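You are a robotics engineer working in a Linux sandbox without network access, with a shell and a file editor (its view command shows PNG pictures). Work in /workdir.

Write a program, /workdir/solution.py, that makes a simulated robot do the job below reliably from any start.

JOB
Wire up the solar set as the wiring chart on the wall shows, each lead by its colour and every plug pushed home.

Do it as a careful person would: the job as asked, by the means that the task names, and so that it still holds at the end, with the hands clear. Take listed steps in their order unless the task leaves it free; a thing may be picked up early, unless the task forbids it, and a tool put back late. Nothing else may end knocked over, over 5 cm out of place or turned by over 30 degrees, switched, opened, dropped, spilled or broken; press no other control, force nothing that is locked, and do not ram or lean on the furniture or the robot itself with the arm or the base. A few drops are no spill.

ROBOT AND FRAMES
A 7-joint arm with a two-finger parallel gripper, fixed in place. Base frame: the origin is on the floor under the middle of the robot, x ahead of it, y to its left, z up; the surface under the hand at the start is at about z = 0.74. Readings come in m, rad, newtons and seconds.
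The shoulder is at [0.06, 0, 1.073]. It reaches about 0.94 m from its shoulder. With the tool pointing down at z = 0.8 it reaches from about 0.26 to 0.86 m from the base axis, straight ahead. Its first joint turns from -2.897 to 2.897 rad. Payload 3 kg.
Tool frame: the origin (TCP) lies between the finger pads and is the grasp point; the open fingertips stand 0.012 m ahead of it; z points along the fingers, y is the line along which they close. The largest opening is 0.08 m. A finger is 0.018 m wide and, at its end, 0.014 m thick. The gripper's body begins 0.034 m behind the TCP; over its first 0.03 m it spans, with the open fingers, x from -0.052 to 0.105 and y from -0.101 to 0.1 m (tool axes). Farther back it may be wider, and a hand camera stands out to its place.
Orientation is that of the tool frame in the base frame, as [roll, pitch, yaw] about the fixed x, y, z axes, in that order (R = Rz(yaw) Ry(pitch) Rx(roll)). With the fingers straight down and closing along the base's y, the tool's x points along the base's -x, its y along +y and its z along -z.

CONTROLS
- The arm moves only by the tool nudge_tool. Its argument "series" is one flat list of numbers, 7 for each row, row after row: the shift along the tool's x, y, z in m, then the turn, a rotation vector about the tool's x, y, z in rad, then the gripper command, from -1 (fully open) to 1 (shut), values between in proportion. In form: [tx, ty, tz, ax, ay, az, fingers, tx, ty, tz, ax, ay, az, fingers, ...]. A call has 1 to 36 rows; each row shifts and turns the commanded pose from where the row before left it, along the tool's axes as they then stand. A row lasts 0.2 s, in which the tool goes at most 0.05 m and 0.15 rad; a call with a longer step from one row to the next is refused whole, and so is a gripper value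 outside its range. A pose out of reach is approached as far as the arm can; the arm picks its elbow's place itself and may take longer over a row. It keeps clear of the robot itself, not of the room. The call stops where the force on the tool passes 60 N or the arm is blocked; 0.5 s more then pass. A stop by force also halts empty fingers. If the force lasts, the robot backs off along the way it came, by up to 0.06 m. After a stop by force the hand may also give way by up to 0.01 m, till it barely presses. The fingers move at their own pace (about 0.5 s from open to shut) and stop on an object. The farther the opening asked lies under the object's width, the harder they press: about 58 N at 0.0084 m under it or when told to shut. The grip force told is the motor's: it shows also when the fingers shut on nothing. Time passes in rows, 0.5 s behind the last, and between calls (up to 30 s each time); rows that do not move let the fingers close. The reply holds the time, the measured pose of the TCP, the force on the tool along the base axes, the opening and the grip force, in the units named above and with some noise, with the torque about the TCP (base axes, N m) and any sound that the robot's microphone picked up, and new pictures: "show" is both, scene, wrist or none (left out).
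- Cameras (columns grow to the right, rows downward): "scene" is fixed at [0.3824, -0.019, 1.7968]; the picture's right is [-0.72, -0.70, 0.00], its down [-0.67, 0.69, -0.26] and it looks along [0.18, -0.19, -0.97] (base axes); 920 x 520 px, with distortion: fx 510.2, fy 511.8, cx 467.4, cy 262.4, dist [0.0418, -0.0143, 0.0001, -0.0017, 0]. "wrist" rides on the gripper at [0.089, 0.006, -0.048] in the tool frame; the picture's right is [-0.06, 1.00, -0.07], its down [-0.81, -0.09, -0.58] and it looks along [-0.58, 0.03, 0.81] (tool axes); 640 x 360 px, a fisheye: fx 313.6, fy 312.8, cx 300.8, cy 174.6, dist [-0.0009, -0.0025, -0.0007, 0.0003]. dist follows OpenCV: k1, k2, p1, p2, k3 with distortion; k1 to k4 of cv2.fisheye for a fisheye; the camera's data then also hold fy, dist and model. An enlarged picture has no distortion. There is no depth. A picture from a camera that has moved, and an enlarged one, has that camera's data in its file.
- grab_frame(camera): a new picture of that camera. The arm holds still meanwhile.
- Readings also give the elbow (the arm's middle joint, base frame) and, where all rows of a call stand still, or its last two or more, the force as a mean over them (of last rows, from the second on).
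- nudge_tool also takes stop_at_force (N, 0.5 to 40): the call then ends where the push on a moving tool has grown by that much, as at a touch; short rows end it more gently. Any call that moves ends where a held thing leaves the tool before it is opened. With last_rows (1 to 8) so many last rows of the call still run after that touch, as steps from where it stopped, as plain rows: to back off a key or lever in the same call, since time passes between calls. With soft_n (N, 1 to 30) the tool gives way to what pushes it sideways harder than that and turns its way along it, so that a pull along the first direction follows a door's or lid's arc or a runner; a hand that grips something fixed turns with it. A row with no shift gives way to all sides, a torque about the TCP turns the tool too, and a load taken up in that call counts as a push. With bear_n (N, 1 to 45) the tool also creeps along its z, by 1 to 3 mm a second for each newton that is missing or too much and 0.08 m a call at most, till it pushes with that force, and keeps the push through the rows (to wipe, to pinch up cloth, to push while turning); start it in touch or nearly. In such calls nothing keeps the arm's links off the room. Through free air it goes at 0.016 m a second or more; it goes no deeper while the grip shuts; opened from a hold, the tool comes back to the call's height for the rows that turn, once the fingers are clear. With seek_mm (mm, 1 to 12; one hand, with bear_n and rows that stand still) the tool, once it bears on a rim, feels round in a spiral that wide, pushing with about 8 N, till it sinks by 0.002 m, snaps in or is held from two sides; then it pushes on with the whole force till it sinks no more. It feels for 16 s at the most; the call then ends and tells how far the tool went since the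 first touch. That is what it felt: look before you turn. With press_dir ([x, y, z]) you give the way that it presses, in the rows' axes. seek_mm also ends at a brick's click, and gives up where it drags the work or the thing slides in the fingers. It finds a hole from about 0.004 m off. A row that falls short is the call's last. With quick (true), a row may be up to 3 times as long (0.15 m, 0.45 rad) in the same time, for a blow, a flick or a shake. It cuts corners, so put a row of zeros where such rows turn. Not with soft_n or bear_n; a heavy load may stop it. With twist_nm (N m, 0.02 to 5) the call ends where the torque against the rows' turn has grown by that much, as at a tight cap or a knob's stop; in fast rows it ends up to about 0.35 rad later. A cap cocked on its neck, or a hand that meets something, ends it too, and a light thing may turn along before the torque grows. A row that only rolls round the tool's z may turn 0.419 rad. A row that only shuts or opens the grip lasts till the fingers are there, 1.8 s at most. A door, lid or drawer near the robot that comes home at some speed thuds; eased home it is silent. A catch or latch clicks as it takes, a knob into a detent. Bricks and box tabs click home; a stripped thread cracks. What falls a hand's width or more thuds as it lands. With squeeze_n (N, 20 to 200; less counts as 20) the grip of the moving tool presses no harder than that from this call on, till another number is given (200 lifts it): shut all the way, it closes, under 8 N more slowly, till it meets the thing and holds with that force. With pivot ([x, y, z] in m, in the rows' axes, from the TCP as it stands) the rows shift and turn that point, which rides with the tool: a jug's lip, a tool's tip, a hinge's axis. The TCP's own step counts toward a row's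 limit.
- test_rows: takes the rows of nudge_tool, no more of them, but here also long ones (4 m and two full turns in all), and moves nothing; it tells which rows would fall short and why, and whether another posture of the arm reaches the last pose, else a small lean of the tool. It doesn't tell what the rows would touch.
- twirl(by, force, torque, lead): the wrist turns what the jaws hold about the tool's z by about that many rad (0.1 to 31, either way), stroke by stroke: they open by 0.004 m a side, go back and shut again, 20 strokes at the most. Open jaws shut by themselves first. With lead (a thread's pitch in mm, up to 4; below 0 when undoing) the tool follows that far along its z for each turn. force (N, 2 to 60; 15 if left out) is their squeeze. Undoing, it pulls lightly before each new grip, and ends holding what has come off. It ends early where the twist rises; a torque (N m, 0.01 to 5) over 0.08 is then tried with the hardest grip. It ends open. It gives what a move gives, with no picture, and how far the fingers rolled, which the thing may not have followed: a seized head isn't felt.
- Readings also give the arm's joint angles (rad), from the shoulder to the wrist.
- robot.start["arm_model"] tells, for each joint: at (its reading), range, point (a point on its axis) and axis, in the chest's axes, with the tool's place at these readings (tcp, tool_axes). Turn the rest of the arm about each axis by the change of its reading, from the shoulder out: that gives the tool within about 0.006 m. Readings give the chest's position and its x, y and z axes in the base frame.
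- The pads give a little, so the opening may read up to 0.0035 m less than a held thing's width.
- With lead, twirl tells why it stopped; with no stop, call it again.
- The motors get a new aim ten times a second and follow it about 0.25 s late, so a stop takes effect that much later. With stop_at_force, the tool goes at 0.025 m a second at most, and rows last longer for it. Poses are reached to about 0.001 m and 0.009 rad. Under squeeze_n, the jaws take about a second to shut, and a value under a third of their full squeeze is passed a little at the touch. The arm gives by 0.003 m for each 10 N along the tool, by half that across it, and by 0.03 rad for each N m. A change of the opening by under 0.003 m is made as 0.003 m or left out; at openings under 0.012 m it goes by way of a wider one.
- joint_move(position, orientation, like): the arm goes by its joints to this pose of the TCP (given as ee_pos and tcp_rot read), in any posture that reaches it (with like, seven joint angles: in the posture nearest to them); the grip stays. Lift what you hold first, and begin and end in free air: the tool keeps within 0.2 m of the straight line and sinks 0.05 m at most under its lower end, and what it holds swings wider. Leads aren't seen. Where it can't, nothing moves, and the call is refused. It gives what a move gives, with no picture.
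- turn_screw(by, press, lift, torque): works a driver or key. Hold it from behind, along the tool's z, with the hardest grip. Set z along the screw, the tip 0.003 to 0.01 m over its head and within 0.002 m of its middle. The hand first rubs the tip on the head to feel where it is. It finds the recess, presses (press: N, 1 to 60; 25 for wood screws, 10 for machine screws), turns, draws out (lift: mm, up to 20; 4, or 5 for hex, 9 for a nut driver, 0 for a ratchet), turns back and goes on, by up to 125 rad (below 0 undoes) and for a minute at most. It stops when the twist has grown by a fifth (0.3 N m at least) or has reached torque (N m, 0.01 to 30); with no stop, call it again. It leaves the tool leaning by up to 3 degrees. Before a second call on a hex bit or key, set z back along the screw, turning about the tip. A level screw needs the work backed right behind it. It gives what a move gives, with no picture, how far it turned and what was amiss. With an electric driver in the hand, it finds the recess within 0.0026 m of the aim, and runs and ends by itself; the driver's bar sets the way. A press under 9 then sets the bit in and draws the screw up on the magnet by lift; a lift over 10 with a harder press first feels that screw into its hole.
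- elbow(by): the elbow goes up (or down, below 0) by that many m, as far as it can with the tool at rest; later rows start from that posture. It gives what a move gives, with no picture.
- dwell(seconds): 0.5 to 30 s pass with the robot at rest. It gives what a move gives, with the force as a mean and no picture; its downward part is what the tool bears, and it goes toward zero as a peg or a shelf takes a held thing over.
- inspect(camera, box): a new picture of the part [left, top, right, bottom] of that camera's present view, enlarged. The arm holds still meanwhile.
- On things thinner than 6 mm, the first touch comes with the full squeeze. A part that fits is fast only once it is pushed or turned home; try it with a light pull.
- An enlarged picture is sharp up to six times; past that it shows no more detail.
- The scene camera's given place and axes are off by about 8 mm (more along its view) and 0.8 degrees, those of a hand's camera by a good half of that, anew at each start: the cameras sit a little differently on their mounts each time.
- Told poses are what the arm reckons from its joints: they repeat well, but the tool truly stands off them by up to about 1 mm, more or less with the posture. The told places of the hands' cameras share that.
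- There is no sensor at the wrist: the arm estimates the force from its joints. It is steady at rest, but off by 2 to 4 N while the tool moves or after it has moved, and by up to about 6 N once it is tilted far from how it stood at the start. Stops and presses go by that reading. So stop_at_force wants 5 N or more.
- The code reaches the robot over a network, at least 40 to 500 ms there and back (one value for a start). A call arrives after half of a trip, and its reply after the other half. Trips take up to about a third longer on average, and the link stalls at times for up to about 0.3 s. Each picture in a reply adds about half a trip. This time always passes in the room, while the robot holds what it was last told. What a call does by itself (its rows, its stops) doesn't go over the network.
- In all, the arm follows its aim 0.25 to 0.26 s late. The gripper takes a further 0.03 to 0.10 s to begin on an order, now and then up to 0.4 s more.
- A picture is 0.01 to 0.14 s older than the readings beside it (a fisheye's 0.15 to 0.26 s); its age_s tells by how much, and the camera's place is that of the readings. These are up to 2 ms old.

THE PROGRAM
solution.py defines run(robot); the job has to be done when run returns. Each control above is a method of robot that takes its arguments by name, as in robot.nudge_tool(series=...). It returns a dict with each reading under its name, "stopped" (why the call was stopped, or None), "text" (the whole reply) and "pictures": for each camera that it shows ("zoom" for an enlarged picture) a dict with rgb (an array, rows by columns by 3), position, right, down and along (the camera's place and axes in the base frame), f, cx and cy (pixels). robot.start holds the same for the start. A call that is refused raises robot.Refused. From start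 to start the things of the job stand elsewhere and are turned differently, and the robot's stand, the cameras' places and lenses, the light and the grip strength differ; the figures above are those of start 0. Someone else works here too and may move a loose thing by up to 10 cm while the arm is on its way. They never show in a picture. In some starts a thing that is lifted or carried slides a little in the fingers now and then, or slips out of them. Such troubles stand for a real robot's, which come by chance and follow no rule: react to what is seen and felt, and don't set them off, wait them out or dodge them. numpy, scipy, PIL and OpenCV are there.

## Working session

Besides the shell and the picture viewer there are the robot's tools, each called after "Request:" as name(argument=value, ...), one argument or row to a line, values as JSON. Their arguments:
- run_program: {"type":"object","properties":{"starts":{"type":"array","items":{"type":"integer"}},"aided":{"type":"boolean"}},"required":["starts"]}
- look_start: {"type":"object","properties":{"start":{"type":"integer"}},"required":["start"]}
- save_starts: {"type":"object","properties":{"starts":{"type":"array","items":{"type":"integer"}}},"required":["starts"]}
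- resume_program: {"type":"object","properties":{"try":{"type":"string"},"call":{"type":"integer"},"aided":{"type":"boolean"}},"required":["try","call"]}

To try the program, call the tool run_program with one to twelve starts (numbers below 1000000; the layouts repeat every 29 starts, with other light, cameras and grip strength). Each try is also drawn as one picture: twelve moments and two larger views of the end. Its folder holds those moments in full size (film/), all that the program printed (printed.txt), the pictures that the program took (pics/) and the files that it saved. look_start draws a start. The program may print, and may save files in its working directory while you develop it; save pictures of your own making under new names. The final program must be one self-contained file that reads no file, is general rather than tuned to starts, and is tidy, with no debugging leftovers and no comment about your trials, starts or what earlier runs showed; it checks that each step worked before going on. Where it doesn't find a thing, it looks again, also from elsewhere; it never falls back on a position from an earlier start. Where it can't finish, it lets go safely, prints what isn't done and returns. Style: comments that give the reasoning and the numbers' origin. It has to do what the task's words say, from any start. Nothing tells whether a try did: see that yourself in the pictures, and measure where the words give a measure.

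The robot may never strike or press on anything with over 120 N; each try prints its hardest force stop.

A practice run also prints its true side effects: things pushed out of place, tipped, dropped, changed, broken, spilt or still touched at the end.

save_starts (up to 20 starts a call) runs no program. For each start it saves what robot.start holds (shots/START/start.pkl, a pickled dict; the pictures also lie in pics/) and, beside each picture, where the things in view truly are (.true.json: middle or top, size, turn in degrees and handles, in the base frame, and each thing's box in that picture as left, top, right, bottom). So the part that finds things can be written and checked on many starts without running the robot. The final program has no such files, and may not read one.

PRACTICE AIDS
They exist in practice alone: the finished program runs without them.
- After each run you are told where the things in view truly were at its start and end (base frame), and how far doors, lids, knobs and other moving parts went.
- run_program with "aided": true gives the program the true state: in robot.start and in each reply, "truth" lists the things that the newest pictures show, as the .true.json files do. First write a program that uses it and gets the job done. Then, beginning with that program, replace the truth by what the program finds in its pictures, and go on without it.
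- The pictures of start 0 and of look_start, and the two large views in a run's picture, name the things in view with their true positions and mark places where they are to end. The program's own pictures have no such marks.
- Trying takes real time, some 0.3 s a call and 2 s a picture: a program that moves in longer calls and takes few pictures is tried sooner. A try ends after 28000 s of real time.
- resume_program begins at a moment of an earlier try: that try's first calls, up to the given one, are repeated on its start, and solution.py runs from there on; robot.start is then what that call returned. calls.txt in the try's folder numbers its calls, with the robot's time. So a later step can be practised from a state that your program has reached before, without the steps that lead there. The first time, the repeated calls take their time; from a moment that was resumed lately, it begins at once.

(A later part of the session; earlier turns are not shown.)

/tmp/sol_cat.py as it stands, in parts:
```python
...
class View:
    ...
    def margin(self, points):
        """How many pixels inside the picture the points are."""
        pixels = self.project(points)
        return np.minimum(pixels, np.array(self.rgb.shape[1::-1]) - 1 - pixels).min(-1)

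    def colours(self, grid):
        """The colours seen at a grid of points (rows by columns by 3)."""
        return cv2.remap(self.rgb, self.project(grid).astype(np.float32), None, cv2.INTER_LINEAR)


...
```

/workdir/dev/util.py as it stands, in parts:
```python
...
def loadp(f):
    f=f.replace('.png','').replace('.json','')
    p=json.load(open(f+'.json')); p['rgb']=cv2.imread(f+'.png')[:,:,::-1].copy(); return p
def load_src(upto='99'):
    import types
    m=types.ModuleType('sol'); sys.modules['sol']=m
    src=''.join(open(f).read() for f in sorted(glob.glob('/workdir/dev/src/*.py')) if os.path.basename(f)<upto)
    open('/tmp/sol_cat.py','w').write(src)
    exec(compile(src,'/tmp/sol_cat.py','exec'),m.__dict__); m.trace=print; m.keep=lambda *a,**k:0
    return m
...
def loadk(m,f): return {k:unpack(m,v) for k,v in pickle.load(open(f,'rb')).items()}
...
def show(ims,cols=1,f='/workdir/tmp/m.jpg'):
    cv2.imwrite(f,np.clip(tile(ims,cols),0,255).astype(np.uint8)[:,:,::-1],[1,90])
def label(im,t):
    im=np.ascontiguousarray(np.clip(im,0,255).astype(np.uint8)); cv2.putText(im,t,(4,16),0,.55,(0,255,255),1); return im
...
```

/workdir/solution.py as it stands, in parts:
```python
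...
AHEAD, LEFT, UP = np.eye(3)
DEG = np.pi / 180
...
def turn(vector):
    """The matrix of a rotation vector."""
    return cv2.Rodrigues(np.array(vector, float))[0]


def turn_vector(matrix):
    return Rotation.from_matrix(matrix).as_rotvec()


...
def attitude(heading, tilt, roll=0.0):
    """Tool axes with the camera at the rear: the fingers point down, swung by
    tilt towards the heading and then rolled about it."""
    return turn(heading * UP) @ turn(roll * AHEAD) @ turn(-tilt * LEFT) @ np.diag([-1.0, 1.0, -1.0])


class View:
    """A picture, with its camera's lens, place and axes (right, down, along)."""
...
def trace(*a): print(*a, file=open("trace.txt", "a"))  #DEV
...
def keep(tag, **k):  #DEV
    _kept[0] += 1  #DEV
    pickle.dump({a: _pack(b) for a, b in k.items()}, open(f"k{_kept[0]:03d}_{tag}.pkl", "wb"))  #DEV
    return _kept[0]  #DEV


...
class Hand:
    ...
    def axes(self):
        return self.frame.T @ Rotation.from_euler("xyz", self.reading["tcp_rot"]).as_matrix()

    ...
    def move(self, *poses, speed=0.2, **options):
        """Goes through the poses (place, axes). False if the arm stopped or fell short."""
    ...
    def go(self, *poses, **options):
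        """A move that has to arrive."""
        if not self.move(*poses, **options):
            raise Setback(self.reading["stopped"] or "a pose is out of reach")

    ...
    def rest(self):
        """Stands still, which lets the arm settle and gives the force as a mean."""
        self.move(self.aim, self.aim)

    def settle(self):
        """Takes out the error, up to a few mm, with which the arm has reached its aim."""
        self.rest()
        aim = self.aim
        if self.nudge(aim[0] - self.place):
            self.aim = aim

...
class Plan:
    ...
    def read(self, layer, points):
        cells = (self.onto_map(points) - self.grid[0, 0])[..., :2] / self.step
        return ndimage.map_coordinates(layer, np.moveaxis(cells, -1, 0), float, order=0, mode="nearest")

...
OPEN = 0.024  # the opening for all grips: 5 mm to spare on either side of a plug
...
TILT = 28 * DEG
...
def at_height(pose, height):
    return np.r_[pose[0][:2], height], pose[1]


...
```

View /workdir/tmp/m.jpg

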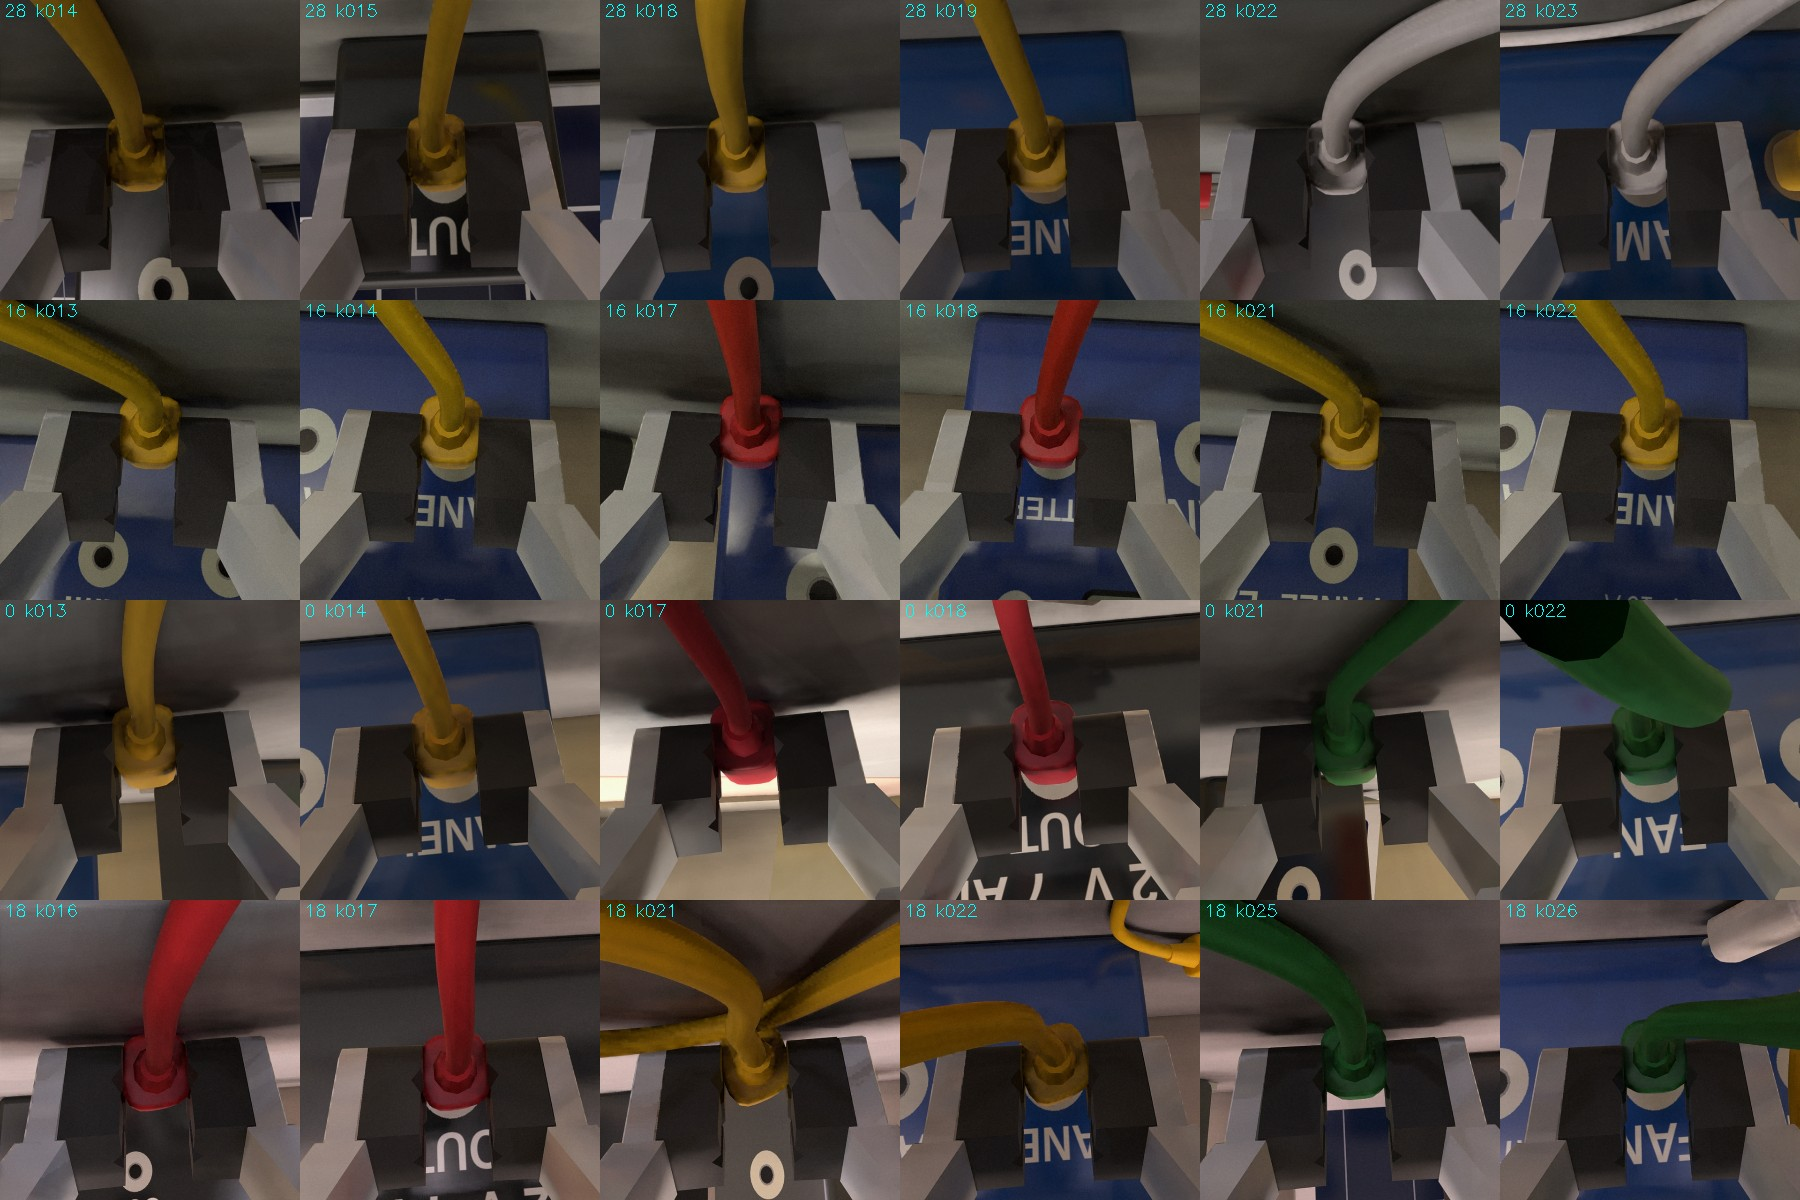

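```bash
cd /workdir/dev; sed -n 42,64p ../runs/010_start16/calls.txt | cut -c1-150
cat > ex6.py <<'E'

def run(robot):
    hand=object.__new__(Hand); hand.robot=robot; hand.reading=robot.start; hand.heard=''; hand.gap=0
    hand.origin=np.array([0.6433,0.4572,0.7489]); hand.frame=turn(UP*np.arctan2(0.7643,0.6449)); hand.aim=hand.place,hand.axes
    S=np.array([-0.00015,0.0627,0.03796]); R=attitude(0,TILT)
    tip=np.array([0.029+0.008,0,-(0.0173-0.0059)])
    def pose(depth,dy=0,dzz=0,rot=(0,0,0)):
        Q=turn(np.array(rot)*DEG); return (S+[depth,dy,dzz]-Q@tip,Q@R)
    for dy,dzz,rot in ((0,0,(0,0,0)),(0,0,(0,3,0)),(0,0,(0,-3,0)),(0,0,(0,0,3)),(0,0,(0,0,-3)),(0,-.0015,(0,0,0)),(0,.0015,(0,0,0))):
        hand.go(pose(-0.004,dy,dzz,rot),speed=0.03); hand.settle(); hand.rest(); F0=hand.force; T0=np.array(hand.reading['torque'])@hand.frame; hand.heard=''
        ref=pose(0,0,0,rot)[0]
        trace('---',dy,dzz,rot,'pre',((hand.place-ref)*1000).round(1),(turn_vector(hand.axes@R.T)/DEG).round(1))
        for d in np.arange(0,0.022,0.002):
            hand.move(pose(d,dy,dzz,rot),pose(d,dy,dzz,rot),pose(d,dy,dzz,rot),speed=0.01)
            trace(round(d*1000),((hand.place-ref)*1000).round(1),(hand.force-F0).round(1),(np.array(hand.reading['torque'])@hand.frame-T0).round(2),hand.heard)
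            if (hand.force-F0)[0]<-15: break
        hand.heard=''
        hand.move(pose(-0.006,dy,dzz,rot),speed=0.01); trace('out',hand.heard)
E
cat src/*.py ex6.py > ../solution.py
```

```text
42 69.5 s nudge_tool
43 70.8 s nudge_tool
44 71.3 s inspect
45 72.2 s test_rows
46 75.4 s nudge_tool
47 77.6 s nudge_tool
48 80.2 s nudge_tool
49 81.9 s nudge_tool
50 82.4 s inspect
51 88.6 s nudge_tool
52 90.0 s nudge_tool
53 91.2 s nudge_tool
54 91.7 s inspect
55 96.2 s nudge_tool
56 113.6 s nudge_tool
57 116.2 s nudge_tool
58 118.7 s nudge_tool
59 121.1 s nudge_tool
60 124.3 s nudge_tool
61 127.5 s nudge_tool
62 129.1 s nudge_tool
63 131.4 s nudge_tool
64 134.0 s nudge_tool
```

Request:
resume_program(
  try="010_start16",
  call=54,
)

```text
start 16: the program ran to its end; ended at 215 s after 72 calls; force stops 0; side effects: solar yellow lead b is still touched; picture: runs/011_start16/film.png
truly, at the start (base frame, m): yellow lead middle [0.353, 0.398, 0.752]; yellow plug middle [0.222, 0.591, 0.756], turned 0.0 degrees; yellow plug middle [0.555, 0.427, 0.756], turned -48.0 degrees; red lead middle [0.704, 0.194, 0.752]; red plug middle [0.929, 0.127, 0.756], turned -82.0 degrees; red plug middle [0.682, 0.388, 0.756], turned -54.0 degrees; white lead middle [0.704, 0.178, 0.755]; white plug middle [0.7, 0.246, 0.756], turned -72.0 degrees; white plug middle [0.84, 0.2, 0.756], turned -51.0 degrees; green lead middle [0.373, 0.545, 0.753]; green plug middle [0.497, 0.55, 0.756], turned -39.0 degrees; green plug middle [0.353, 0.667, 0.756], turned -39.0 degrees
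truly, at the end (base frame, m): yellow lead middle [0.371, 0.425, 0.757]; yellow plug middle [0.222, 0.591, 0.756], turned -1.0 degrees; yellow plug middle [0.576, 0.475, 0.79], turned -40.0 degrees; red lead middle [0.704, 0.194, 0.752]; red plug middle [0.929, 0.127, 0.756], turned -82.0 degrees; red plug middle [0.682, 0.388, 0.756], turned -54.0 degrees; white lead middle [0.704, 0.178, 0.755]; white plug middle [0.7, 0.246, 0.756], turned -72.0 degrees; white plug middle [0.84, 0.2, 0.756], turned -51.0 degrees; green lead middle [0.373, 0.545, 0.753]; green plug middle [0.497, 0.55, 0.756], turned -39.0 degrees; green plug middle [0.353, 0.667, 0.756], turned -39.0 degrees
```

```bash
cd /workdir/runs; cat $(ls -d 011*)/trace.txt
```

```text
--- 0 0 (0, 0, 0) pre [-4.  -0.  -0.6] [ 0.2 -0.  -0.2]
0 [ 0.2  0.5 -0.3] [0.5 1.2 0.1] [0.03 0.15 0.19] 
2 [ 0.9  0.4 -0.3] [-2.2  2.9  0.9] [-0.06  0.18  0.14] 
4 [ 2.1  0.5 -0.6] [-8.1  2.9  1.2] [-0.02  0.01  0.16] 
6 [ 2.6  0.5 -0.6] [-12.2   3.4   2. ] [-0.04 -0.03  0.06] 
8 [ 3.2  0.3 -0.5] [-15.4   3.5   5.3] [-0.09  0.22  0.05] 
out 
--- 0 0 (0, 3, 0) pre [-3.6 -0.3 -0.1] [ 0.3  3.  -0.1]
0 [-0.5  0.2 -0.3] [2.3 0.2 1. ] [-0.03  0.2  -0.02] 
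2 [ 0.8  0.6 -0.4] [-1.1  1.9  2.1] [-0.22  0.22 -0.11] 
4 [ 2.   0.3 -0.5] [-5.4  2.3  3.2] [-0.2   0.19 -0.09] 
6 [ 2.6  0.6 -0.5] [-10.1   1.5   2.6] [-0.14  0.13 -0.09] 
8 [ 3.5  0.4 -0.4] [-14.5  -0.1   2.9] [0.07 0.13 0.03] 
10 [ 4.3  0.6 -0.3] [-18.   -0.4   4.1] [0.04 0.1  0.  ] 
out 
--- 0 0 (0, -3, 0) pre [-4.1 -0.3 -0.3] [ 0.1 -2.6 -0.1]
0 [-0.7 -0.3 -0. ] [ 1.4 -1.6  0.6] [0.15 0.13 0.01] 
2 [ 0.5  0.3 -0.2] [-3.   0.6  2.1] [0.1  0.06 0.11] 
4 [ 1.7  0.5 -0.1] [-6.5  1.2  2.3] [ 0.02 -0.04  0.05] 
6 [ 2.5  0.6 -0. ] [-9.9  1.   3.1] [-0.01 -0.11  0.05] 
8 [ 3.1  0.3 -0.4] [-13.5   2.1   3.7] [0.03 0.03 0.05] 
10 [ 3.1  0.3 -0.4] [-17.    1.5   5.2] [0.04 0.02 0.04] 
out 
--- 0 0 (0, 0, 3) pre [-4.4 -0.1 -0.3] [-0.2  0.1  3. ]
0 [ 0.1  0.3 -0.3] [1.2 0.1 0.3] [0.17 0.28 0.2 ] 
2 [ 0.7  0.2 -0.3] [-1.3  0.5  1.1] [0.21 0.27 0.26] 
4 [ 1.8  0.3 -0.3] [-6.6  1.3  0.6] [0.2  0.1  0.27] 
6 [ 2.5  0.3 -0.2] [-8.2  1.7  1.7] [0.06 0.26 0.2 ] 
8 [ 3.5  0.3 -0.2] [-12.7   2.6   3.3] [-0.04  0.29  0.24] 
10 [ 4.   0.3 -0.1] [-19.1   3.6   5.2] [-0.03  0.24  0.24] 
out 
--- 0 0 (0, 0, -3) pre [-4.3  0.5 -0.3] [ 0.   0.1 -3. ]
0 [-0.   0.3 -0.2] [-1.3 -0.5 -0.7] [-0.06 -0.02  0.02] 
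2 [ 1.   0.3 -0.3] [-5.6  0.6  1.5] [-0.14  0.06 -0.02] 
4 [ 1.5  0.3 -0.3] [-10.4   0.5   2. ] [-0.12 -0.01 -0.01] 
6 [ 2.9  0.4 -0.2] [-13.4  -0.6   1.6] [0.02 0.11 0.04] 
8 [ 3.4  0.5 -0.2] [-16.7  -0.6   2.3] [-0.01  0.11  0.02] 
out 
--- 0 -0.0015 (0, 0, 0) pre [-3.5  0.2 -1.5] [-0.1  0.1 -0.2]
0 [-0.5  0.1 -1.6] [-1.9 -3.6  0.8] [ 0.32 -0.15  0.26] 
2 [ 0.9  0.4 -1.7] [-5.6 -2.1  0.7] [ 0.21 -0.23  0.18] 
4 [ 1.5  0.5 -1.7] [-7.9 -1.8  2. ] [ 0.21 -0.14  0.18] 
6 [ 2.5  0.3 -2. ] [-10.1  -1.4   3.8] [0.24 0.04 0.19] 
8 [ 3.3  0.4 -1.7] [-16.7  -0.9   4.8] [ 0.19 -0.15  0.21] 
out 
--- 0 0.0015 (0, 0, 0) pre [-4.  -0.2  1.5] [-0.1  0.1 -0.2]
0 [-0.4  0.2  1.4] [0.6 0.2 0. ] [-0.05 -0.   -0.07] 
2 [0.  0.1 1.5] [-2.3  0.8  0.9] [-0.01  0.04 -0.03] 
4 [0.  0.1 1.6] [-10.7   1.4   2.6] [-0.04  0.08 -0.01] 
6 [0.  0.1 1.7] [-17.7   1.8   4. ] [-0.01  0.09  0.02] 
out 
```

```bash
cd /workdir/dev; python3 - <<'E'
s=open('ex6.py').read()
a=s.index('    for dy,dzz,rot in')
s=s[:a]+'''    for dy,dzz,rot in ((0.0005,-0.003,(0,0,0)),(0.002,-0.0012,(0,0,0)),(0.0005,-0.0012,(0,6,0)),(0.0005,-0.0012,(0,0,0)),(0.0005,-0.0012,(0,3,0))):
        hand.go(pose(-0.004,dy,dzz,rot),speed=0.03); hand.settle(); hand.rest(); F0=hand.force; hand.heard=''
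        ref=pose(0,0,0,rot)[0]
        r=robot.grab_frame(camera='scene')
        trace('---',dy,dzz,rot,'pre',((hand.place-ref)*1000).round(1),hand.place,[((np.array(t['middle'])-hand.origin)@hand.frame).round(4) for t in r['truth'] if 'yellow plug' in str(t)] if 'truth' in r else '')
        for d in np.arange(0,0.04,0.003):
            hand.move(pose(d,dy,dzz,rot),pose(d,dy,dzz,rot),pose(d,dy,dzz,rot),speed=0.01)
            trace(round(d*1000),((hand.place-ref)*1000).round(1),(hand.force-F0).round(1),hand.heard)
            if (hand.force-F0)[0]<(-15 if dy!=0.0005 or dzz<-0.002 or rot[1]>5 else -40) or 'snap' in hand.heard: break
        hand.heard=''
        for d in np.arange(d,-0.012,-0.004)[-5:]:
            hand.move(pose(d,dy,dzz,rot),pose(d,dy,dzz,rot),pose(d,dy,dzz,rot),speed=0.01)
            trace('    out',round(d*1000),((hand.place-ref)*1000).round(1),(hand.force-F0).round(1),hand.heard)
        keep('held',view=View(robot.inspect(camera='wrist',box=[220,20,400,200])['pictures']['zoom']))
'''
open('ex6.py','w').write(s)
E
cat src/*.py ex6.py > ../solution.py; cat ../shots/16/pics/*scene.true.json | head -c 600
```

```text
{"time_s": 0.0, "things": [{"name": "yellow lead", "centre": [0.353, 0.398, 0.752], "corners": [[0.218, 0.468, 0.752], [0.468, 0.309, 0.752], [0.539, 0.413, 0.756], [0.223, 0.569, 0.756]], "top_z": 0.756, "box": [397, 280, 497, 443]}, {"name": "yellow plug", "centre": [0.222, 0.591, 0.756], "size": [0.012, 0.012, 0.047], "yaw": 0.0, "tilt": 90, "foot_top_z": [0.75, 0.762], "box": [375, 441, 398, 451]}, {"name": "yellow plug", "centre": [0.555, 0.427, 0.756], "size": [0.012, 0.012, 0.047], "yaw": -48.0, "tilt": 90, "foot_top_z": [0.75, 0.762], "box": [422, 268, 440, 281]}, {"name": "red lead", 
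```

```bash
cd /workdir/dev; sed -i "s/((np.array(t\['middle'\])-hand.origin)@hand.frame).round(4)/(((np.array(t['centre'])-hand.origin)@hand.frame).round(4),t['tilt'],t['yaw'],t['foot_top_z'])/; s/grab_frame(camera='scene')/grab_frame(camera='wrist')/" ex6.py; cat src/*.py ex6.py > ../solution.py
```

```text
(no output)
```

Request:
resume_program(
  try="010_start16",
  call=54,
  aided=true,
)

```text
start 16: the program ran to its end; ended at 220 s after 79 calls; force stops 0; side effects: solar yellow lead b is still touched; picture: runs/012_start16/film.png
truly, at the start (base frame, m): yellow lead middle [0.353, 0.398, 0.752]; yellow plug middle [0.222, 0.591, 0.756], turned 0.0 degrees; yellow plug middle [0.555, 0.427, 0.756], turned -48.0 degrees; red lead middle [0.704, 0.194, 0.752]; red plug middle [0.929, 0.127, 0.756], turned -82.0 degrees; red plug middle [0.682, 0.388, 0.756], turned -54.0 degrees; white lead middle [0.704, 0.178, 0.755]; white plug middle [0.7, 0.246, 0.756], turned -72.0 degrees; white plug middle [0.84, 0.2, 0.756], turned -51.0 degrees; green lead middle [0.373, 0.545, 0.753]; green plug middle [0.497, 0.55, 0.756], turned -39.0 degrees; green plug middle [0.353, 0.667, 0.756], turned -39.0 degrees
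truly, at the end (base frame, m): yellow lead middle [0.37, 0.424, 0.758]; yellow plug middle [0.222, 0.591, 0.756], turned -1.0 degrees; yellow plug middle [0.574, 0.474, 0.789], turned -40.0 degrees; red lead middle [0.704, 0.194, 0.752]; red plug middle [0.929, 0.127, 0.756], turned -82.0 degrees; red plug middle [0.682, 0.388, 0.756], turned -54.0 degrees; white lead middle [0.704, 0.178, 0.755]; white plug middle [0.7, 0.246, 0.756], turned -72.0 degrees; white plug middle [0.84, 0.2, 0.756], turned -51.0 degrees; green lead middle [0.373, 0.545, 0.753]; green plug middle [0.497, 0.55, 0.756], turned -39.0 degrees; green plug middle [0.353, 0.667, 0.756], turned -39.0 degrees
```

```bash
cd /workdir/runs; cat $(ls -d 012*)/trace.txt
```

```text
--- 0.0005 -0.003 (0, 0, 0) pre [-3.8  0.4 -3.6] [-0.0409  0.0631  0.0458] [(array([-0.1694,  0.4083,  0.0071]), 90, -1.0, [0.75, 0.762]), (array([-0.0276,  0.0634,  0.0361]), 90, -40.0, [0.778, 0.791])]
0 [ 0.1  0.6 -3.2] [-0.   0.2 -0.3] 
3 [ 0.6  0.8 -2.9] [-7.9  0.2  0.7] 
6 [ 0.6  0.8 -2.8] [-18.6   0.6   3.2] 
    out 6 [ 0.6  0.8 -2.8] [-18.6   0.7   3.1] 
    out 2 [ 0.6  0.8 -3. ] [-4.7  0.1 -0.1] 
    out -2 [-2.5  0.8 -3.4] [-1.  -0.6 -2. ] 
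    out -6 [-6.3  0.4 -3.5] [ 0.9 -0.3 -1.6] 
    out -10 [-9.9  0.7 -3.6] [ 2.4  0.2 -1.2] 
--- 0.002 -0.0012 (0, 0, 0) pre [-3.5  2.2 -1.3] [-0.0406  0.0649  0.0481] [(array([-0.1694,  0.4083,  0.0071]), 90, -1.0, [0.75, 0.762]), (array([-0.0267,  0.0655,  0.0381]), 90, -41.0, [0.781, 0.793])]
0 [ 0.2  2.4 -1. ] [ 1.1 -0.1  1.4] 
3 [ 1.2  1.4 -0.7] [-4.3  0.1  1.2] 
6 [ 2.5  1.5 -0.7] [-11.8   0.6   4.6] 
9 [ 3.6  1.5 -0.5] [-17.4   0.1   6.6] 
    out 5 [ 3.6  1.5 -0.7] [-6.2 -0.3  3.8] 
    out 1 [ 3.5  1.5 -0.9] [ 5.  -1.6  1.4] 
    out -3 [-2.9  2.7 -1.1] [6.9 0.  0.5] 
    out -7 [-6.7  2.3 -1.3] [ 1.9 -0.3  1.7] 
    out -11 [-10.9   3.   -1.4] [ 1.  -0.5  1.9] 
--- 0.0005 -0.0012 (0, 6, 0) pre [-3.8  0.1 -0.8] [-0.0395  0.0628  0.0524] [(array([-0.1694,  0.4083,  0.0071]), 90, -1.0, [0.75, 0.762]), (array([-0.027 ,  0.0627,  0.0411]), 85, -41.0, [0.782, 0.798])]
0 [ 0.2  1.1 -0.9] [ 0.1 -0.8 -0.4] 
3 [ 1.8  0.9 -0.6] [-5.9  2.1  1.9] 
6 [ 2.5  0.8 -0.7] [-13.5   2.7   5.8] 
9 [ 3.6  1.  -0.5] [-20.7   4.    5.3] 
    out 5 [ 3.6  1.  -0.7] [-10.6   3.    2.6] 
    out 1 [ 3.5  1.  -0.9] [ 3.3  2.5 -0.7] 
    out -3 [ 3.3  1.  -1. ] [14.7  1.7 -3.3] 
    out -7 [-6.6  0.6 -0.8] [1.3 1.4 1. ] 
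    out -11 [-10.2   0.   -1.2] [ 0.5 -0.1  2.3] 
--- 0.0005 -0.0012 (0, 0, 0) pre [-3.4  0.7 -1. ] [-0.0405  0.0634  0.0484] [(array([-0.1694,  0.4083,  0.0071]), 90, -1.0, [0.75, 0.762]), (array([-0.0262,  0.0633,  0.0381]), 90, -41.0, [0.781, 0.794])]
0 [ 0.3  1.1 -0.8] [-2.3 -0.   2.8] 
3 [ 1.2  0.8 -0.9] [-7.   0.9  1. ] 
6 [ 2.9  0.9 -0.8] [-12.3   0.6   2.9] 
9 [ 3.6  0.9 -0.7] [-16.9   1.7   5.2] 
12 [ 6.1  0.8 -0.8] [-20.    2.6   6. ] 
15 [ 6.9  0.8 -0.7] [-23.9   2.9   6.9] 
18 [ 9.1  0.6 -2.1] [-29.4   2.6   7. ] snap
    out 6 [ 8.9  0.7 -2.2] [ 7.9 -0.2 -1.8] 
    out 2 [ 8.7  0.7 -2.3] [21.  -0.8 -2.9] 
    out -2 [ 8.5  0.8 -0.9] [30.3 -2.4 -4.9] 
    out -6 [4.2 0.8 0.4] [30.6 -2.  -3.5] 
    out -10 [-9.9  1.  -1.8] [ 1.2 -0.   2.1] pop
--- 0.0005 -0.0012 (0, 3, 0) pre [-3.4  0.7 -1.1] [-0.0399  0.0634  0.0502] [(array([-0.1694,  0.4083,  0.0071]), 90, -1.0, [0.75, 0.762]), (array([-0.0269,  0.0641,  0.0391]), 85, -40.0, [0.78, 0.796])]
0 [-0.6  0.8 -1.5] [ 1.5 -0.2 -0.5] 
3 [ 0.7  0.8 -1. ] [-8.3  0.6  0.7] 
6 [ 0.8  0.7 -0.9] [-15.4   0.8   2.2] 
9 [ 0.9  0.7 -0.7] [-27.    2.1   4.8] 
12 [ 1.   0.8 -0.5] [-36.    0.8   6.9] 
15 [ 1.1  0.5 -0.4] [-44.    2.5   9. ] 
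    out 7 [ 1.   0.6 -0.9] [-22.7   0.2   3.2] 
    out 3 [ 2.3  0.8 -0.8] [-5.3  1.   1.4] 
    out -1 [ 2.2  0.9 -1. ] [ 5.6 -0.1 -1.3] 
    out -5 [-4.6  0.4 -0.5] [-0.  -1.5 -1.4] 
    out -9 [-8.7  0.8 -0.7] [-0.4 -1.8 -0.4] 
```

```bash
cd /workdir/dev; grep -A6 "^tug yellow" ../runs/010_start0/trace.txt | head -14 | cut -c1-330; python3 - <<'E'
import json,glob
for s in (0,11,15,16,18,25,28):
    t=json.load(open(glob.glob(f'/workdir/shots/{s}/pics/*scene.true.json')[0]))['things']
    print(s,{tuple(x['size']) for x in t if 'plug' in x['name']})
E
cat > seq.py <<'E'
from util import *
m=load_src()
def mosaic(k,step=0.0022):
    x,y=np.meshgrid(np.arange(0.08,-0.35,-step),np.arange(0.5,-0.5,-step),indexing='ij')
    g=np.dstack([x,y,0*x+0.006])
    for v in k['views']: v.rgb=cv2.GaussianBlur(v.rgb,(0,0),step/0.002)
    c=np.array([v.colours(g) for v in k['views']]); w=np.array([v.margin(g) for v in k['views']])
    for i in range(len(c)): c[i]*=135/np.median(c[i][(w[i]>0)&(x<0)&(x>-.26)&(abs(y)<.45)],0)
    return np.take_along_axis(c,w.argmax(0)[None,...,None],0)[0]
if __name__=='__main__':
    ims=[]
    for r in sys.argv[1:]:
        r,*sl=r.split(':'); sl=slice(*[int(x) if x else None for x in sl]) if sl else slice(None)
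        for f in sorted(glob.glob(f'../runs/{r}/k*_over.pkl'))[sl]:
            ims.append(label(mosaic(loadk(m,f)),f.split('/')[2][9:]+' '+os.path.basename(f)[:4]))
    show(ims,4)
E
python3 seq.py 010_start28:0:8 010_start18:0:8 010_start0:2:6 010_start11:2:6
```

```text
tug yellow end [-0.2225  0.1731  0.0061] length 0.005 spot [-0.2207  0.1685  0.0061] goal [-0.205   0.14    0.0061] [ 114.9827    0.       10.     -100.    ]
test_rows: would fall short: row 1, 2, 3, 4, 5, 6 (row 1: joint 5, 6 at its end (1 is at the shoulder); short by 0.089 m and 1.868 rad; another posture of the arm reaches the last pose) [-2.379, 0.344, 2.33, 2.327, 2.85, -0.572, -3.133]
swing 0
move: None ['out of reach, approached as far as the arm can: row 1 (row 1: joint 5, 6 at its end (1 is at the shoulder); short by 0.032 m and 0.0 rad)'] [-2.395, 0.353, 2.353, 2.33, 2.833, -0.574, -3.117]
move: stopped in row 15: the force on the tool passed its limit at 60 N (the readings are from after the stop); the commanded pose is now the measured one [] [-0.145, 0.335, 0.134, 2.714, 0.499, 0.215, -2.632]
tug grip [-0.2184  0.164   0.0153] 0.002
  heard snap
0 {(0.013, 0.013, 0.048)}
11 {(0.014, 0.014, 0.053)}
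15 {(0.013, 0.013, 0.048)}
16 {(0.012, 0.012, 0.047)}
18 {(0.013, 0.013, 0.048)}Traceback (most recent call last):
  File "<stdin>", line 3, in <module>
IndexError: list index out of range
```

View /workdir/tmp/m.jpg

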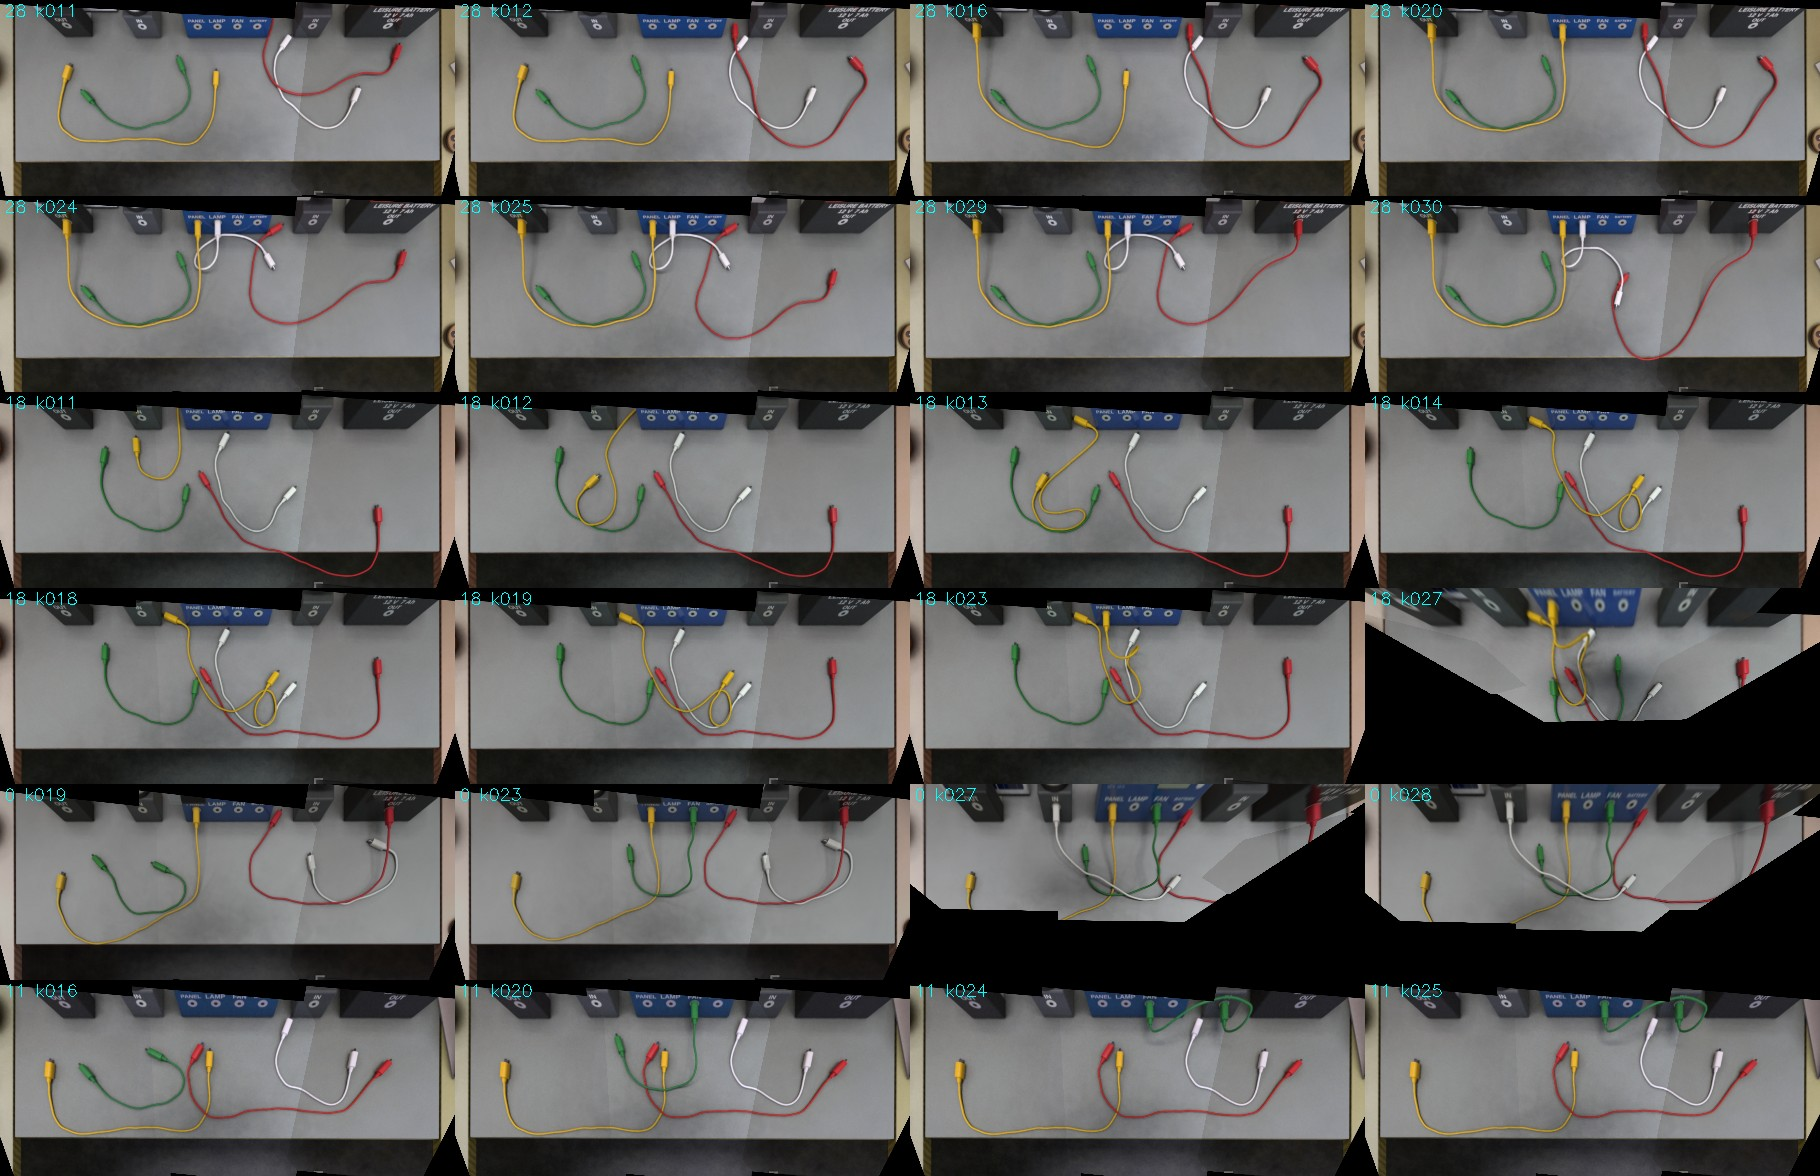

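```bash
cd /workdir/runs; for s in 0 18 11; do echo "### $s"; grep -E "^==|^move|^test_rows|joint_move|^swing|  grip" 010_start$s/trace.txt | sed -E 's/stopped in row [0-9]*: the force on the tool changed.*got/touch/; s/\(1 is at the shoulder\)//g; s/out of reach, approached as far as the arm can/OOR/; s/^(== k[0-9]* t=[0-9]*).*/\1/; s/  grip.*roll/ grip/' | cut -c1-260 | head -32; done; python3 -c "
import pickle;s=pickle.load(open('/workdir/shots/0/start.pkl','rb'));print(s['arm_model'])"
```

```text
### 0
== k11 t=45
 grip 0.0 [-0.286, 0.55, 0.133, 2.251, 1.536, 0.29, -2.325]
move: touch [] [-0.204, 0.578, 0.176, 2.094, 1.878, -0.007, -2.077]
== k15 t=80
 grip 0.0 [-0.949, 0.859, 0.147, 1.836, 0.614, -0.04, -0.817]
move: touch [] [-0.935, 0.986, 0.293, 1.445, 0.318, 0.449, -1.189]
== k19 t=121
 grip 0.0 [0.213, 0.492, 0.072, 2.337, 2.033, 0.243, -2.552]
move: touch [] [-0.101, 0.597, -0.112, 2.082, 1.593, 0.195, -1.833]
== k23 t=174
 grip 0.0 [-0.799, 0.703, 0.218, 2.007, 1.066, 0.272, -1.932]
move: touch [] [0.148, 0.565, 0.002, 2.066, 2.416, -0.028, -2.384]
move: touch [] [0.138, 0.578, 0.019, 2.049, 2.386, -0.047, -2.356]
move: None ['OOR: row 7 (row 7: joint 5, 6 at its end ; short by 0.022 m and 0.0 rad)'] [-2.086, 0.243, 2.122, 2.217, 2.855, -0.572, -3.058]
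move: None ['OOR: row 1 (row 1: joint 5, 6 at its end ; short by 0.029 m and 0.105 rad)'] [-2.087, 0.246, 2.124, 2.218, 2.854, -0.574, -3.056]
== k27 t=226
move: None ['OOR: row 7 (row 7: joint 5, 6 at its end ; short by 0.031 m and 0.017 rad)'] [-2.379, 0.342, 2.328, 2.321, 2.85, -0.574, -3.136]
move: None ['OOR: row 1 (row 1: joint 5, 6 at its end ; short by 0.019 m and 0.105 rad)'] [-2.379, 0.344, 2.33, 2.327, 2.85, -0.571, -3.133]
== k28 t=232
test_rows: would fall short: row 1, 2, 3, 4, 5, 6 (row 1: joint 5, 6 at its end ; short by 0.089 m and 1.868 rad; another posture of the arm reaches the last pose) [-2.379, 0.344, 2.33, 2.327, 2.85, -0.572, -3.133]
swing 0
move: None ['OOR: row 1 (row 1: joint 5, 6 at its end ; short by 0.032 m and 0.0 rad)'] [-2.395, 0.353, 2.353, 2.33, 2.833, -0.574, -3.117]
move: stopped in row 15: the force on the tool passed its limit at 60 N (the readings are from after the stop); the commanded pose is now the measured one [] [-0.145, 0.335, 0.134, 2.714, 0.499, 0.215, -2.632]
== k29 t=268
== k30 t=272
== k31 t=277
== k32 t=281
== k33 t=286
== k34 t=290
== k35 t=294
== k36 t=299
== k37 t=303
### 18
== k11 t=45
move: touch [] [0.485, 0.754, 0.176, 2.131, 0.145, -0.216, -0.339]
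== k12 t=79
move: touch [] [0.703, 0.747, 0.009, 2.133, -0.098, -0.223, 0.04]
move: touch [] [0.78, 0.592, -0.003, 2.604, -0.077, -0.546, -0.002]
== k13 t=112
move: touch [] [0.764, 0.553, 0.016, 2.332, -0.503, 0.098, 0.705]
== k14 t=153
 grip 0.0 [-0.272, 0.836, 0.202, 1.763, 0.754, 0.365, -1.655]
move: touch [] [0.016, 1.08, 0.061, 1.216, 0.539, 0.539, -1.145]
move: touch [] [0.017, 1.089, 0.056, 1.187, 0.492, 0.571, -1.108]
move: touch [] [0.016, 1.096, 0.052, 1.168, 0.483, 0.595, -1.1]
== k18 t=221
move: None ['OOR: row 10 (row 10: the arm is stretched; short by 0.017 m and 0.0 rad)'] [0.105, 1.056, -0.093, 0.459, -0.017, 1.74, -0.705]
== k19 t=233
 grip 0.0 [0.513, 0.716, -0.243, 2.236, -0.222, -0.281, 0.436]
move: touch [] [0.34, 0.693, 0.143, 2.098, -0.525, -0.124, 0.209]
move: touch [] [0.291, 0.707, 0.201, 2.07, -0.51, -0.079, 0.182]
== k23 t=295
 grip 0.0 [1.325, 0.78, -0.538, 2.159, -0.834, -0.316, 1.159]
move: touch [] [0.632, 0.956, -0.476, 1.503, -1.925, -0.569, 1.803]
move: touch [] [0.428, 0.979, -0.215, 1.342, -2.267, -0.578, 2.039]
move: None ['OOR: row 9 (row 9: joint 6, 7 at its end ; short by 0.003 m and 0.017 rad)'] [0.426, 0.988, -0.213, 1.332, -2.267, -0.585, 2.039]
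move: touch [] [0.066, 0.833, 0.122, 1.752, -2.21, -0.236, 1.639]
move: None ['OOR: row 3 (row 3: joint 6, 7 at its end ; short by 0.035 m and 0.017 rad)'] [0.429, 0.518, -0.264, 1.721, -2.419, -0.571, 2.063]
move: None ['OOR: row 1 (row 1: joint 6, 7 at its end ; short by 0.035 m and 0.105 rad)'] [0.431, 0.51, -0.265, 1.731, -2.421, -0.569, 2.061]
== k27 t=372
test_rows: would fall short: row 1, 2, 3, 4, 5, 6, 7 (row 1: joint 6, 7 at its end ; short by 0.11 m and 1.169 rad; another posture of the arm reaches the last pose) [0.429, 0.508, -0.265, 1.733, -2.421, -0.569, 2.061]
swing 0
move: None ['OOR: row 1 (row 1: joint 6, 7 at its end ; short by 0.013 m and 0.017 rad)'] [0.457, 0.438, -0.283, 1.789, -2.435, -0.569, 2.077]
move: touch [] [0.578, 0.527, -0.117, 2.356, -0.442, 0.173, 1.34]
move: touch [] [1.028, 0.454, -0.22, 2.48, -0.429, 0.201, 1.801]
### 11
== k11 t=55
move: None ['OOR: row 9 (row 9: the arm is stretched; short by 0.024 m and 0.0 rad)'] [0.218, 1.038, -0.075, 0.447, -0.023, 1.792, -0.585]
== k12 t=70
 grip 0.0 [0.942, 0.759, -0.339, 1.95, -0.754, 0.267, 1.733]
move: touch [] [0.33, 0.812, 0.258, 1.827, -0.855, 0.072, 0.548]
move: touch [] [0.323, 0.826, 0.271, 1.812, -0.819, 0.087, 0.496]
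move: touch [] [0.316, 0.829, 0.283, 1.806, -0.81, 0.101, 0.482]
== k16 t=143
 grip 0.0 [0.552, 0.785, 0.374, 2.131, -0.36, -0.136, -0.332]
move: touch [] [0.274, 0.819, 0.243, 1.826, -0.188, 0.052, -0.171]
move: touch [] [0.278, 0.824, 0.241, 1.819, -0.188, 0.054, -0.171]
move: touch [] [0.279, 0.833, 0.243, 1.798, -0.187, 0.077, -0.171]
== k20 t=202
 grip 0.0 [0.485, 0.801, 0.29, 2.019, 0.211, -0.112, -0.609]
move: touch [] [0.124, 0.927, 0.244, 1.583, 0.169, 0.22, -0.679]
move: touch [] [0.126, 0.929, 0.243, 1.574, 0.166, 0.236, -0.675]
move: touch [] [0.131, 0.939, 0.241, 1.552, 0.164, 0.251, -0.67]
== k24 t=262
move: None ['OOR: row 9 (row 9: the arm is stretched; short by 0.019 m and 0.0 rad)'] [0.215, 1.044, 0.035, 0.469, -0.105, 1.756, -0.536]
== k25 t=276
move: touch [] [1.042, 0.721, 0.087, 2.201, -0.195, -0.26, -0.033]
== k26 t=308
 grip 0.0 [1.388, 0.744, -0.374, 2.166, -0.635, -0.274, 0.852]
== k28 t=334
move: touch [] [0.941, 0.667, 0.138, 2.098, -0.202, 0.215, -0.075]
== k29 t=364
 grip 0.0 [1.576, 0.77, -0.611, 2.255, -0.819, -0.407, 1.105]
== k31 t=390
move: touch [] [0.939, 0.6, 0.122, 2.243, -0.187, 0.134, -0.037]
== k32 t=419
 grip 0.0 [0.63, 0.625, 0.339, 2.171, -2.032, 0.271, 2.073]
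== k34 t=445
{'at': [-0.07714, -0.32865, -0.16581, 2.52532, -0.06597, 0.94195, -0.19478], 'range': [[-2.86234, 2.86234], [-1.72788, 1.72788], [-2.86234, 2.86234], [0.10472, 3.03687], [-2.86234, 2.86234], [-0.57596, 3.12414], [-3.64774, 2.07694]], 'point': [[0.06, 0.0, 0.0], [0.06, 0.0, 0.0], [-0.0417, 0.0079, 0.2991], [0.0341, -0.0117, 0.3254], [0.3851, -0.0867, 0.166], [0.3851, -0.0867, 0.166], [0.4714, -0.1038, 0.059]], 'axis': [[0.0, 0.0, 1.0], [0.0771, 0.997, 0.0], [-0.3218, 0.0249, 0.9465], [0.2318, 0.9713, 0.0533], [0.7932, -0.157, -0.5884], [0.1942, 0.981, -0.0001], [-0.0002, 0.0, -1.0]], 'slides': [False, False, False, False, False, False, False], 'tcp': [0.4714, -0.1038, -0.041], 'tool_axes': [[-1.0, 0.0006, 0.0002], [0.0006, 1.0, 0.0], [-0.0002, 0.0, -1.0]]}
```

```bash
cd /workdir/runs; awk '$2>230 && $2<270' 010_start0/calls.txt | tr '\n' ';'; grep frame 010_start0/trace.txt | tail -1 | sed 's/.*frame/frame/'
```

```text
132 230.6 s nudge_tool;133 231.4 s nudge_tool;134 232.4 s nudge_tool;135 232.6 s inspect;136 232.8 s inspect;137 232.9 s inspect;138 234.0 s test_rows;139 234.9 s nudge_tool;140 243.3 s joint_move;141 243.4 s test_rows;142 246.0 s nudge_tool;143 247.8 s nudge_tool;144 251.3 s nudge_tool;145 252.1 s nudge_tool;146 253.4 s nudge_tool;147 258.1 s nudge_tool;148 259.9 s nudge_tool;149 261.2 s nudge_tool;150 263.2 s nudge_tool;151 265.4 s nudge_tool;152 266.9 s joint_move;153 267.9 s nudge_tool;154 268.1 s inspect;155 268.2 s inspect;156 268.4 s inspect;frame [ 0.6521 -0.1513  0.7389] [0.9939 0.1107]
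```

```bash
cd /workdir/dev; cat > ex7.py <<'E'

def run(robot):
    hand=object.__new__(Hand); hand.robot=robot; hand.reading=robot.start; hand.heard=''; hand.gap=OPEN
    hand.origin=np.array([0.6521,-0.1513,0.7389]); hand.frame=turn(UP*np.arctan2(0.1107,0.9939)); hand.aim=hand.place,hand.axes
    trace(hand.place,hand.force); P=hand.aim
    for z in (0.03,0.022,0.019,0.017,0.016,0.015,0.014,0.013,0.012,0.011):
        p=at_height(P,z); hand.move(p,p,p,speed=0.012); trace(z,hand.place,hand.force,hand.reading['torque'])
    robot.grab_frame(camera='wrist'); robot.grab_frame(camera='scene')
    for i in range(4):
        hand.move(at_height(P,0.045),speed=0.05)
        hand.move(at_height(P,0.008),speed=0.012,stop_at_force=6); trace(hand.place,hand.force,hand.reading['stopped'])
E
cat src/*.py ex7.py > ../solution.py
```

```text
(no output)
```

Request:
resume_program(
  try="010_start0",
  call=143,
  aided=true,
)

```text
start 0: the program ran to its end; ended at 283 s after 20 calls; force stops 0; side effects: none; picture: runs/013_start0/film.png
truly, at the start (base frame, m): yellow lead middle [0.425, 0.013, 0.742]; yellow plug middle [0.476, 0.2, 0.746], turned -97.0 degrees; yellow plug middle [0.582, -0.084, 0.746], turned -52.0 degrees; red lead middle [0.482, -0.335, 0.742]; red plug middle [0.512, -0.544, 0.746], turned -129.0 degrees; red plug middle [0.668, -0.255, 0.746], turned -113.0 degrees; white lead middle [0.545, -0.457, 0.742]; white plug middle [0.579, -0.343, 0.746], turned -74.0 degrees; white plug middle [0.637, -0.484, 0.746], turned -18.0 degrees; green lead middle [0.468, 0.002, 0.742]; green plug middle [0.534, -0.015, 0.746], turned -20.0 degrees; green plug middle [0.529, 0.12, 0.746], turned -42.0 degrees
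truly, at the end (base frame, m):
```

```bash
cd /workdir/runs; cat $(ls -d 013*)/trace.txt | cut -c1-170; cd ../dev; python3 -c "
from util import *
show([loadp(f)['rgb'] for f in sorted(glob.glob('../runs/013_start0/pics/*.png'))[-2:]],2)"
```

```text
[-0.2188  0.1648  0.0438] [ 1.7112 -1.8005  1.    ]
0.03 [-0.2182  0.1645  0.031 ] [ 1.6562 -0.8486  0.36  ] [0.1, 0.1, 0.01]
0.022 [-0.2184  0.1645  0.0222] [ 0.7108 -1.5683 -0.12  ] [0.12, 0.08, -0.07]
0.019 [-0.2186  0.1644  0.0195] [ 1.3822 -1.4117  0.31  ] [-0.02, 0.12, -0.06]
0.017 [-0.2185  0.1646  0.0176] [ 1.6441 -0.9579  0.02  ] [-0.01, 0.18, 0.05]
0.016 [-0.2185  0.1644  0.0165] [ 1.8405 -1.6338 -0.26  ] [0.08, 0.22, -0.02]
0.015 [-0.2186  0.1643  0.0155] [ 1.3655 -2.1041  0.29  ] [0.14, 0.2, -0.09]
0.014 [-0.2186  0.1644  0.0146] [ 1.7343 -2.2257  0.37  ] [0.14, 0.3, -0.03]
0.013 [-0.2186  0.1644  0.0142] [ 1.6913 -1.8888  2.2   ] [0.13, 0.32, -0.02]
0.012 [-0.2186  0.1644  0.0142] [ 0.7053 -1.3463  6.62  ] [0.11, 0.31, -0.03]
0.011 [-0.2186  0.1644  0.0142] [-0.0356 -0.9519  9.65  ] [0.09, 0.32, -0.03]
[-0.2178  0.1635  0.0145] [-0.9284 -2.9151  1.5   ] stopped in row 16: the force on the tool changed by as much as was asked; the commanded pose now lies on the row's lin
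[-0.2194  0.1655  0.0143] [ 1.9762 -2.1319 -0.1   ] stopped in row 15: the force on the tool changed by as much as was asked; the commanded pose now lies on the row's lin
[-0.2185  0.1649  0.0141] [ 1.5124 -1.7783  0.8   ] stopped in row 15: the force on the tool changed by as much as was asked; the commanded pose now lies on the row's lin
[-0.2192  0.1649  0.0145] [ 0.6733 -1.1818  0.    ] stopped in row 16: the force on the tool changed by as much as was asked; the commanded pose now lies on the row's lin
```

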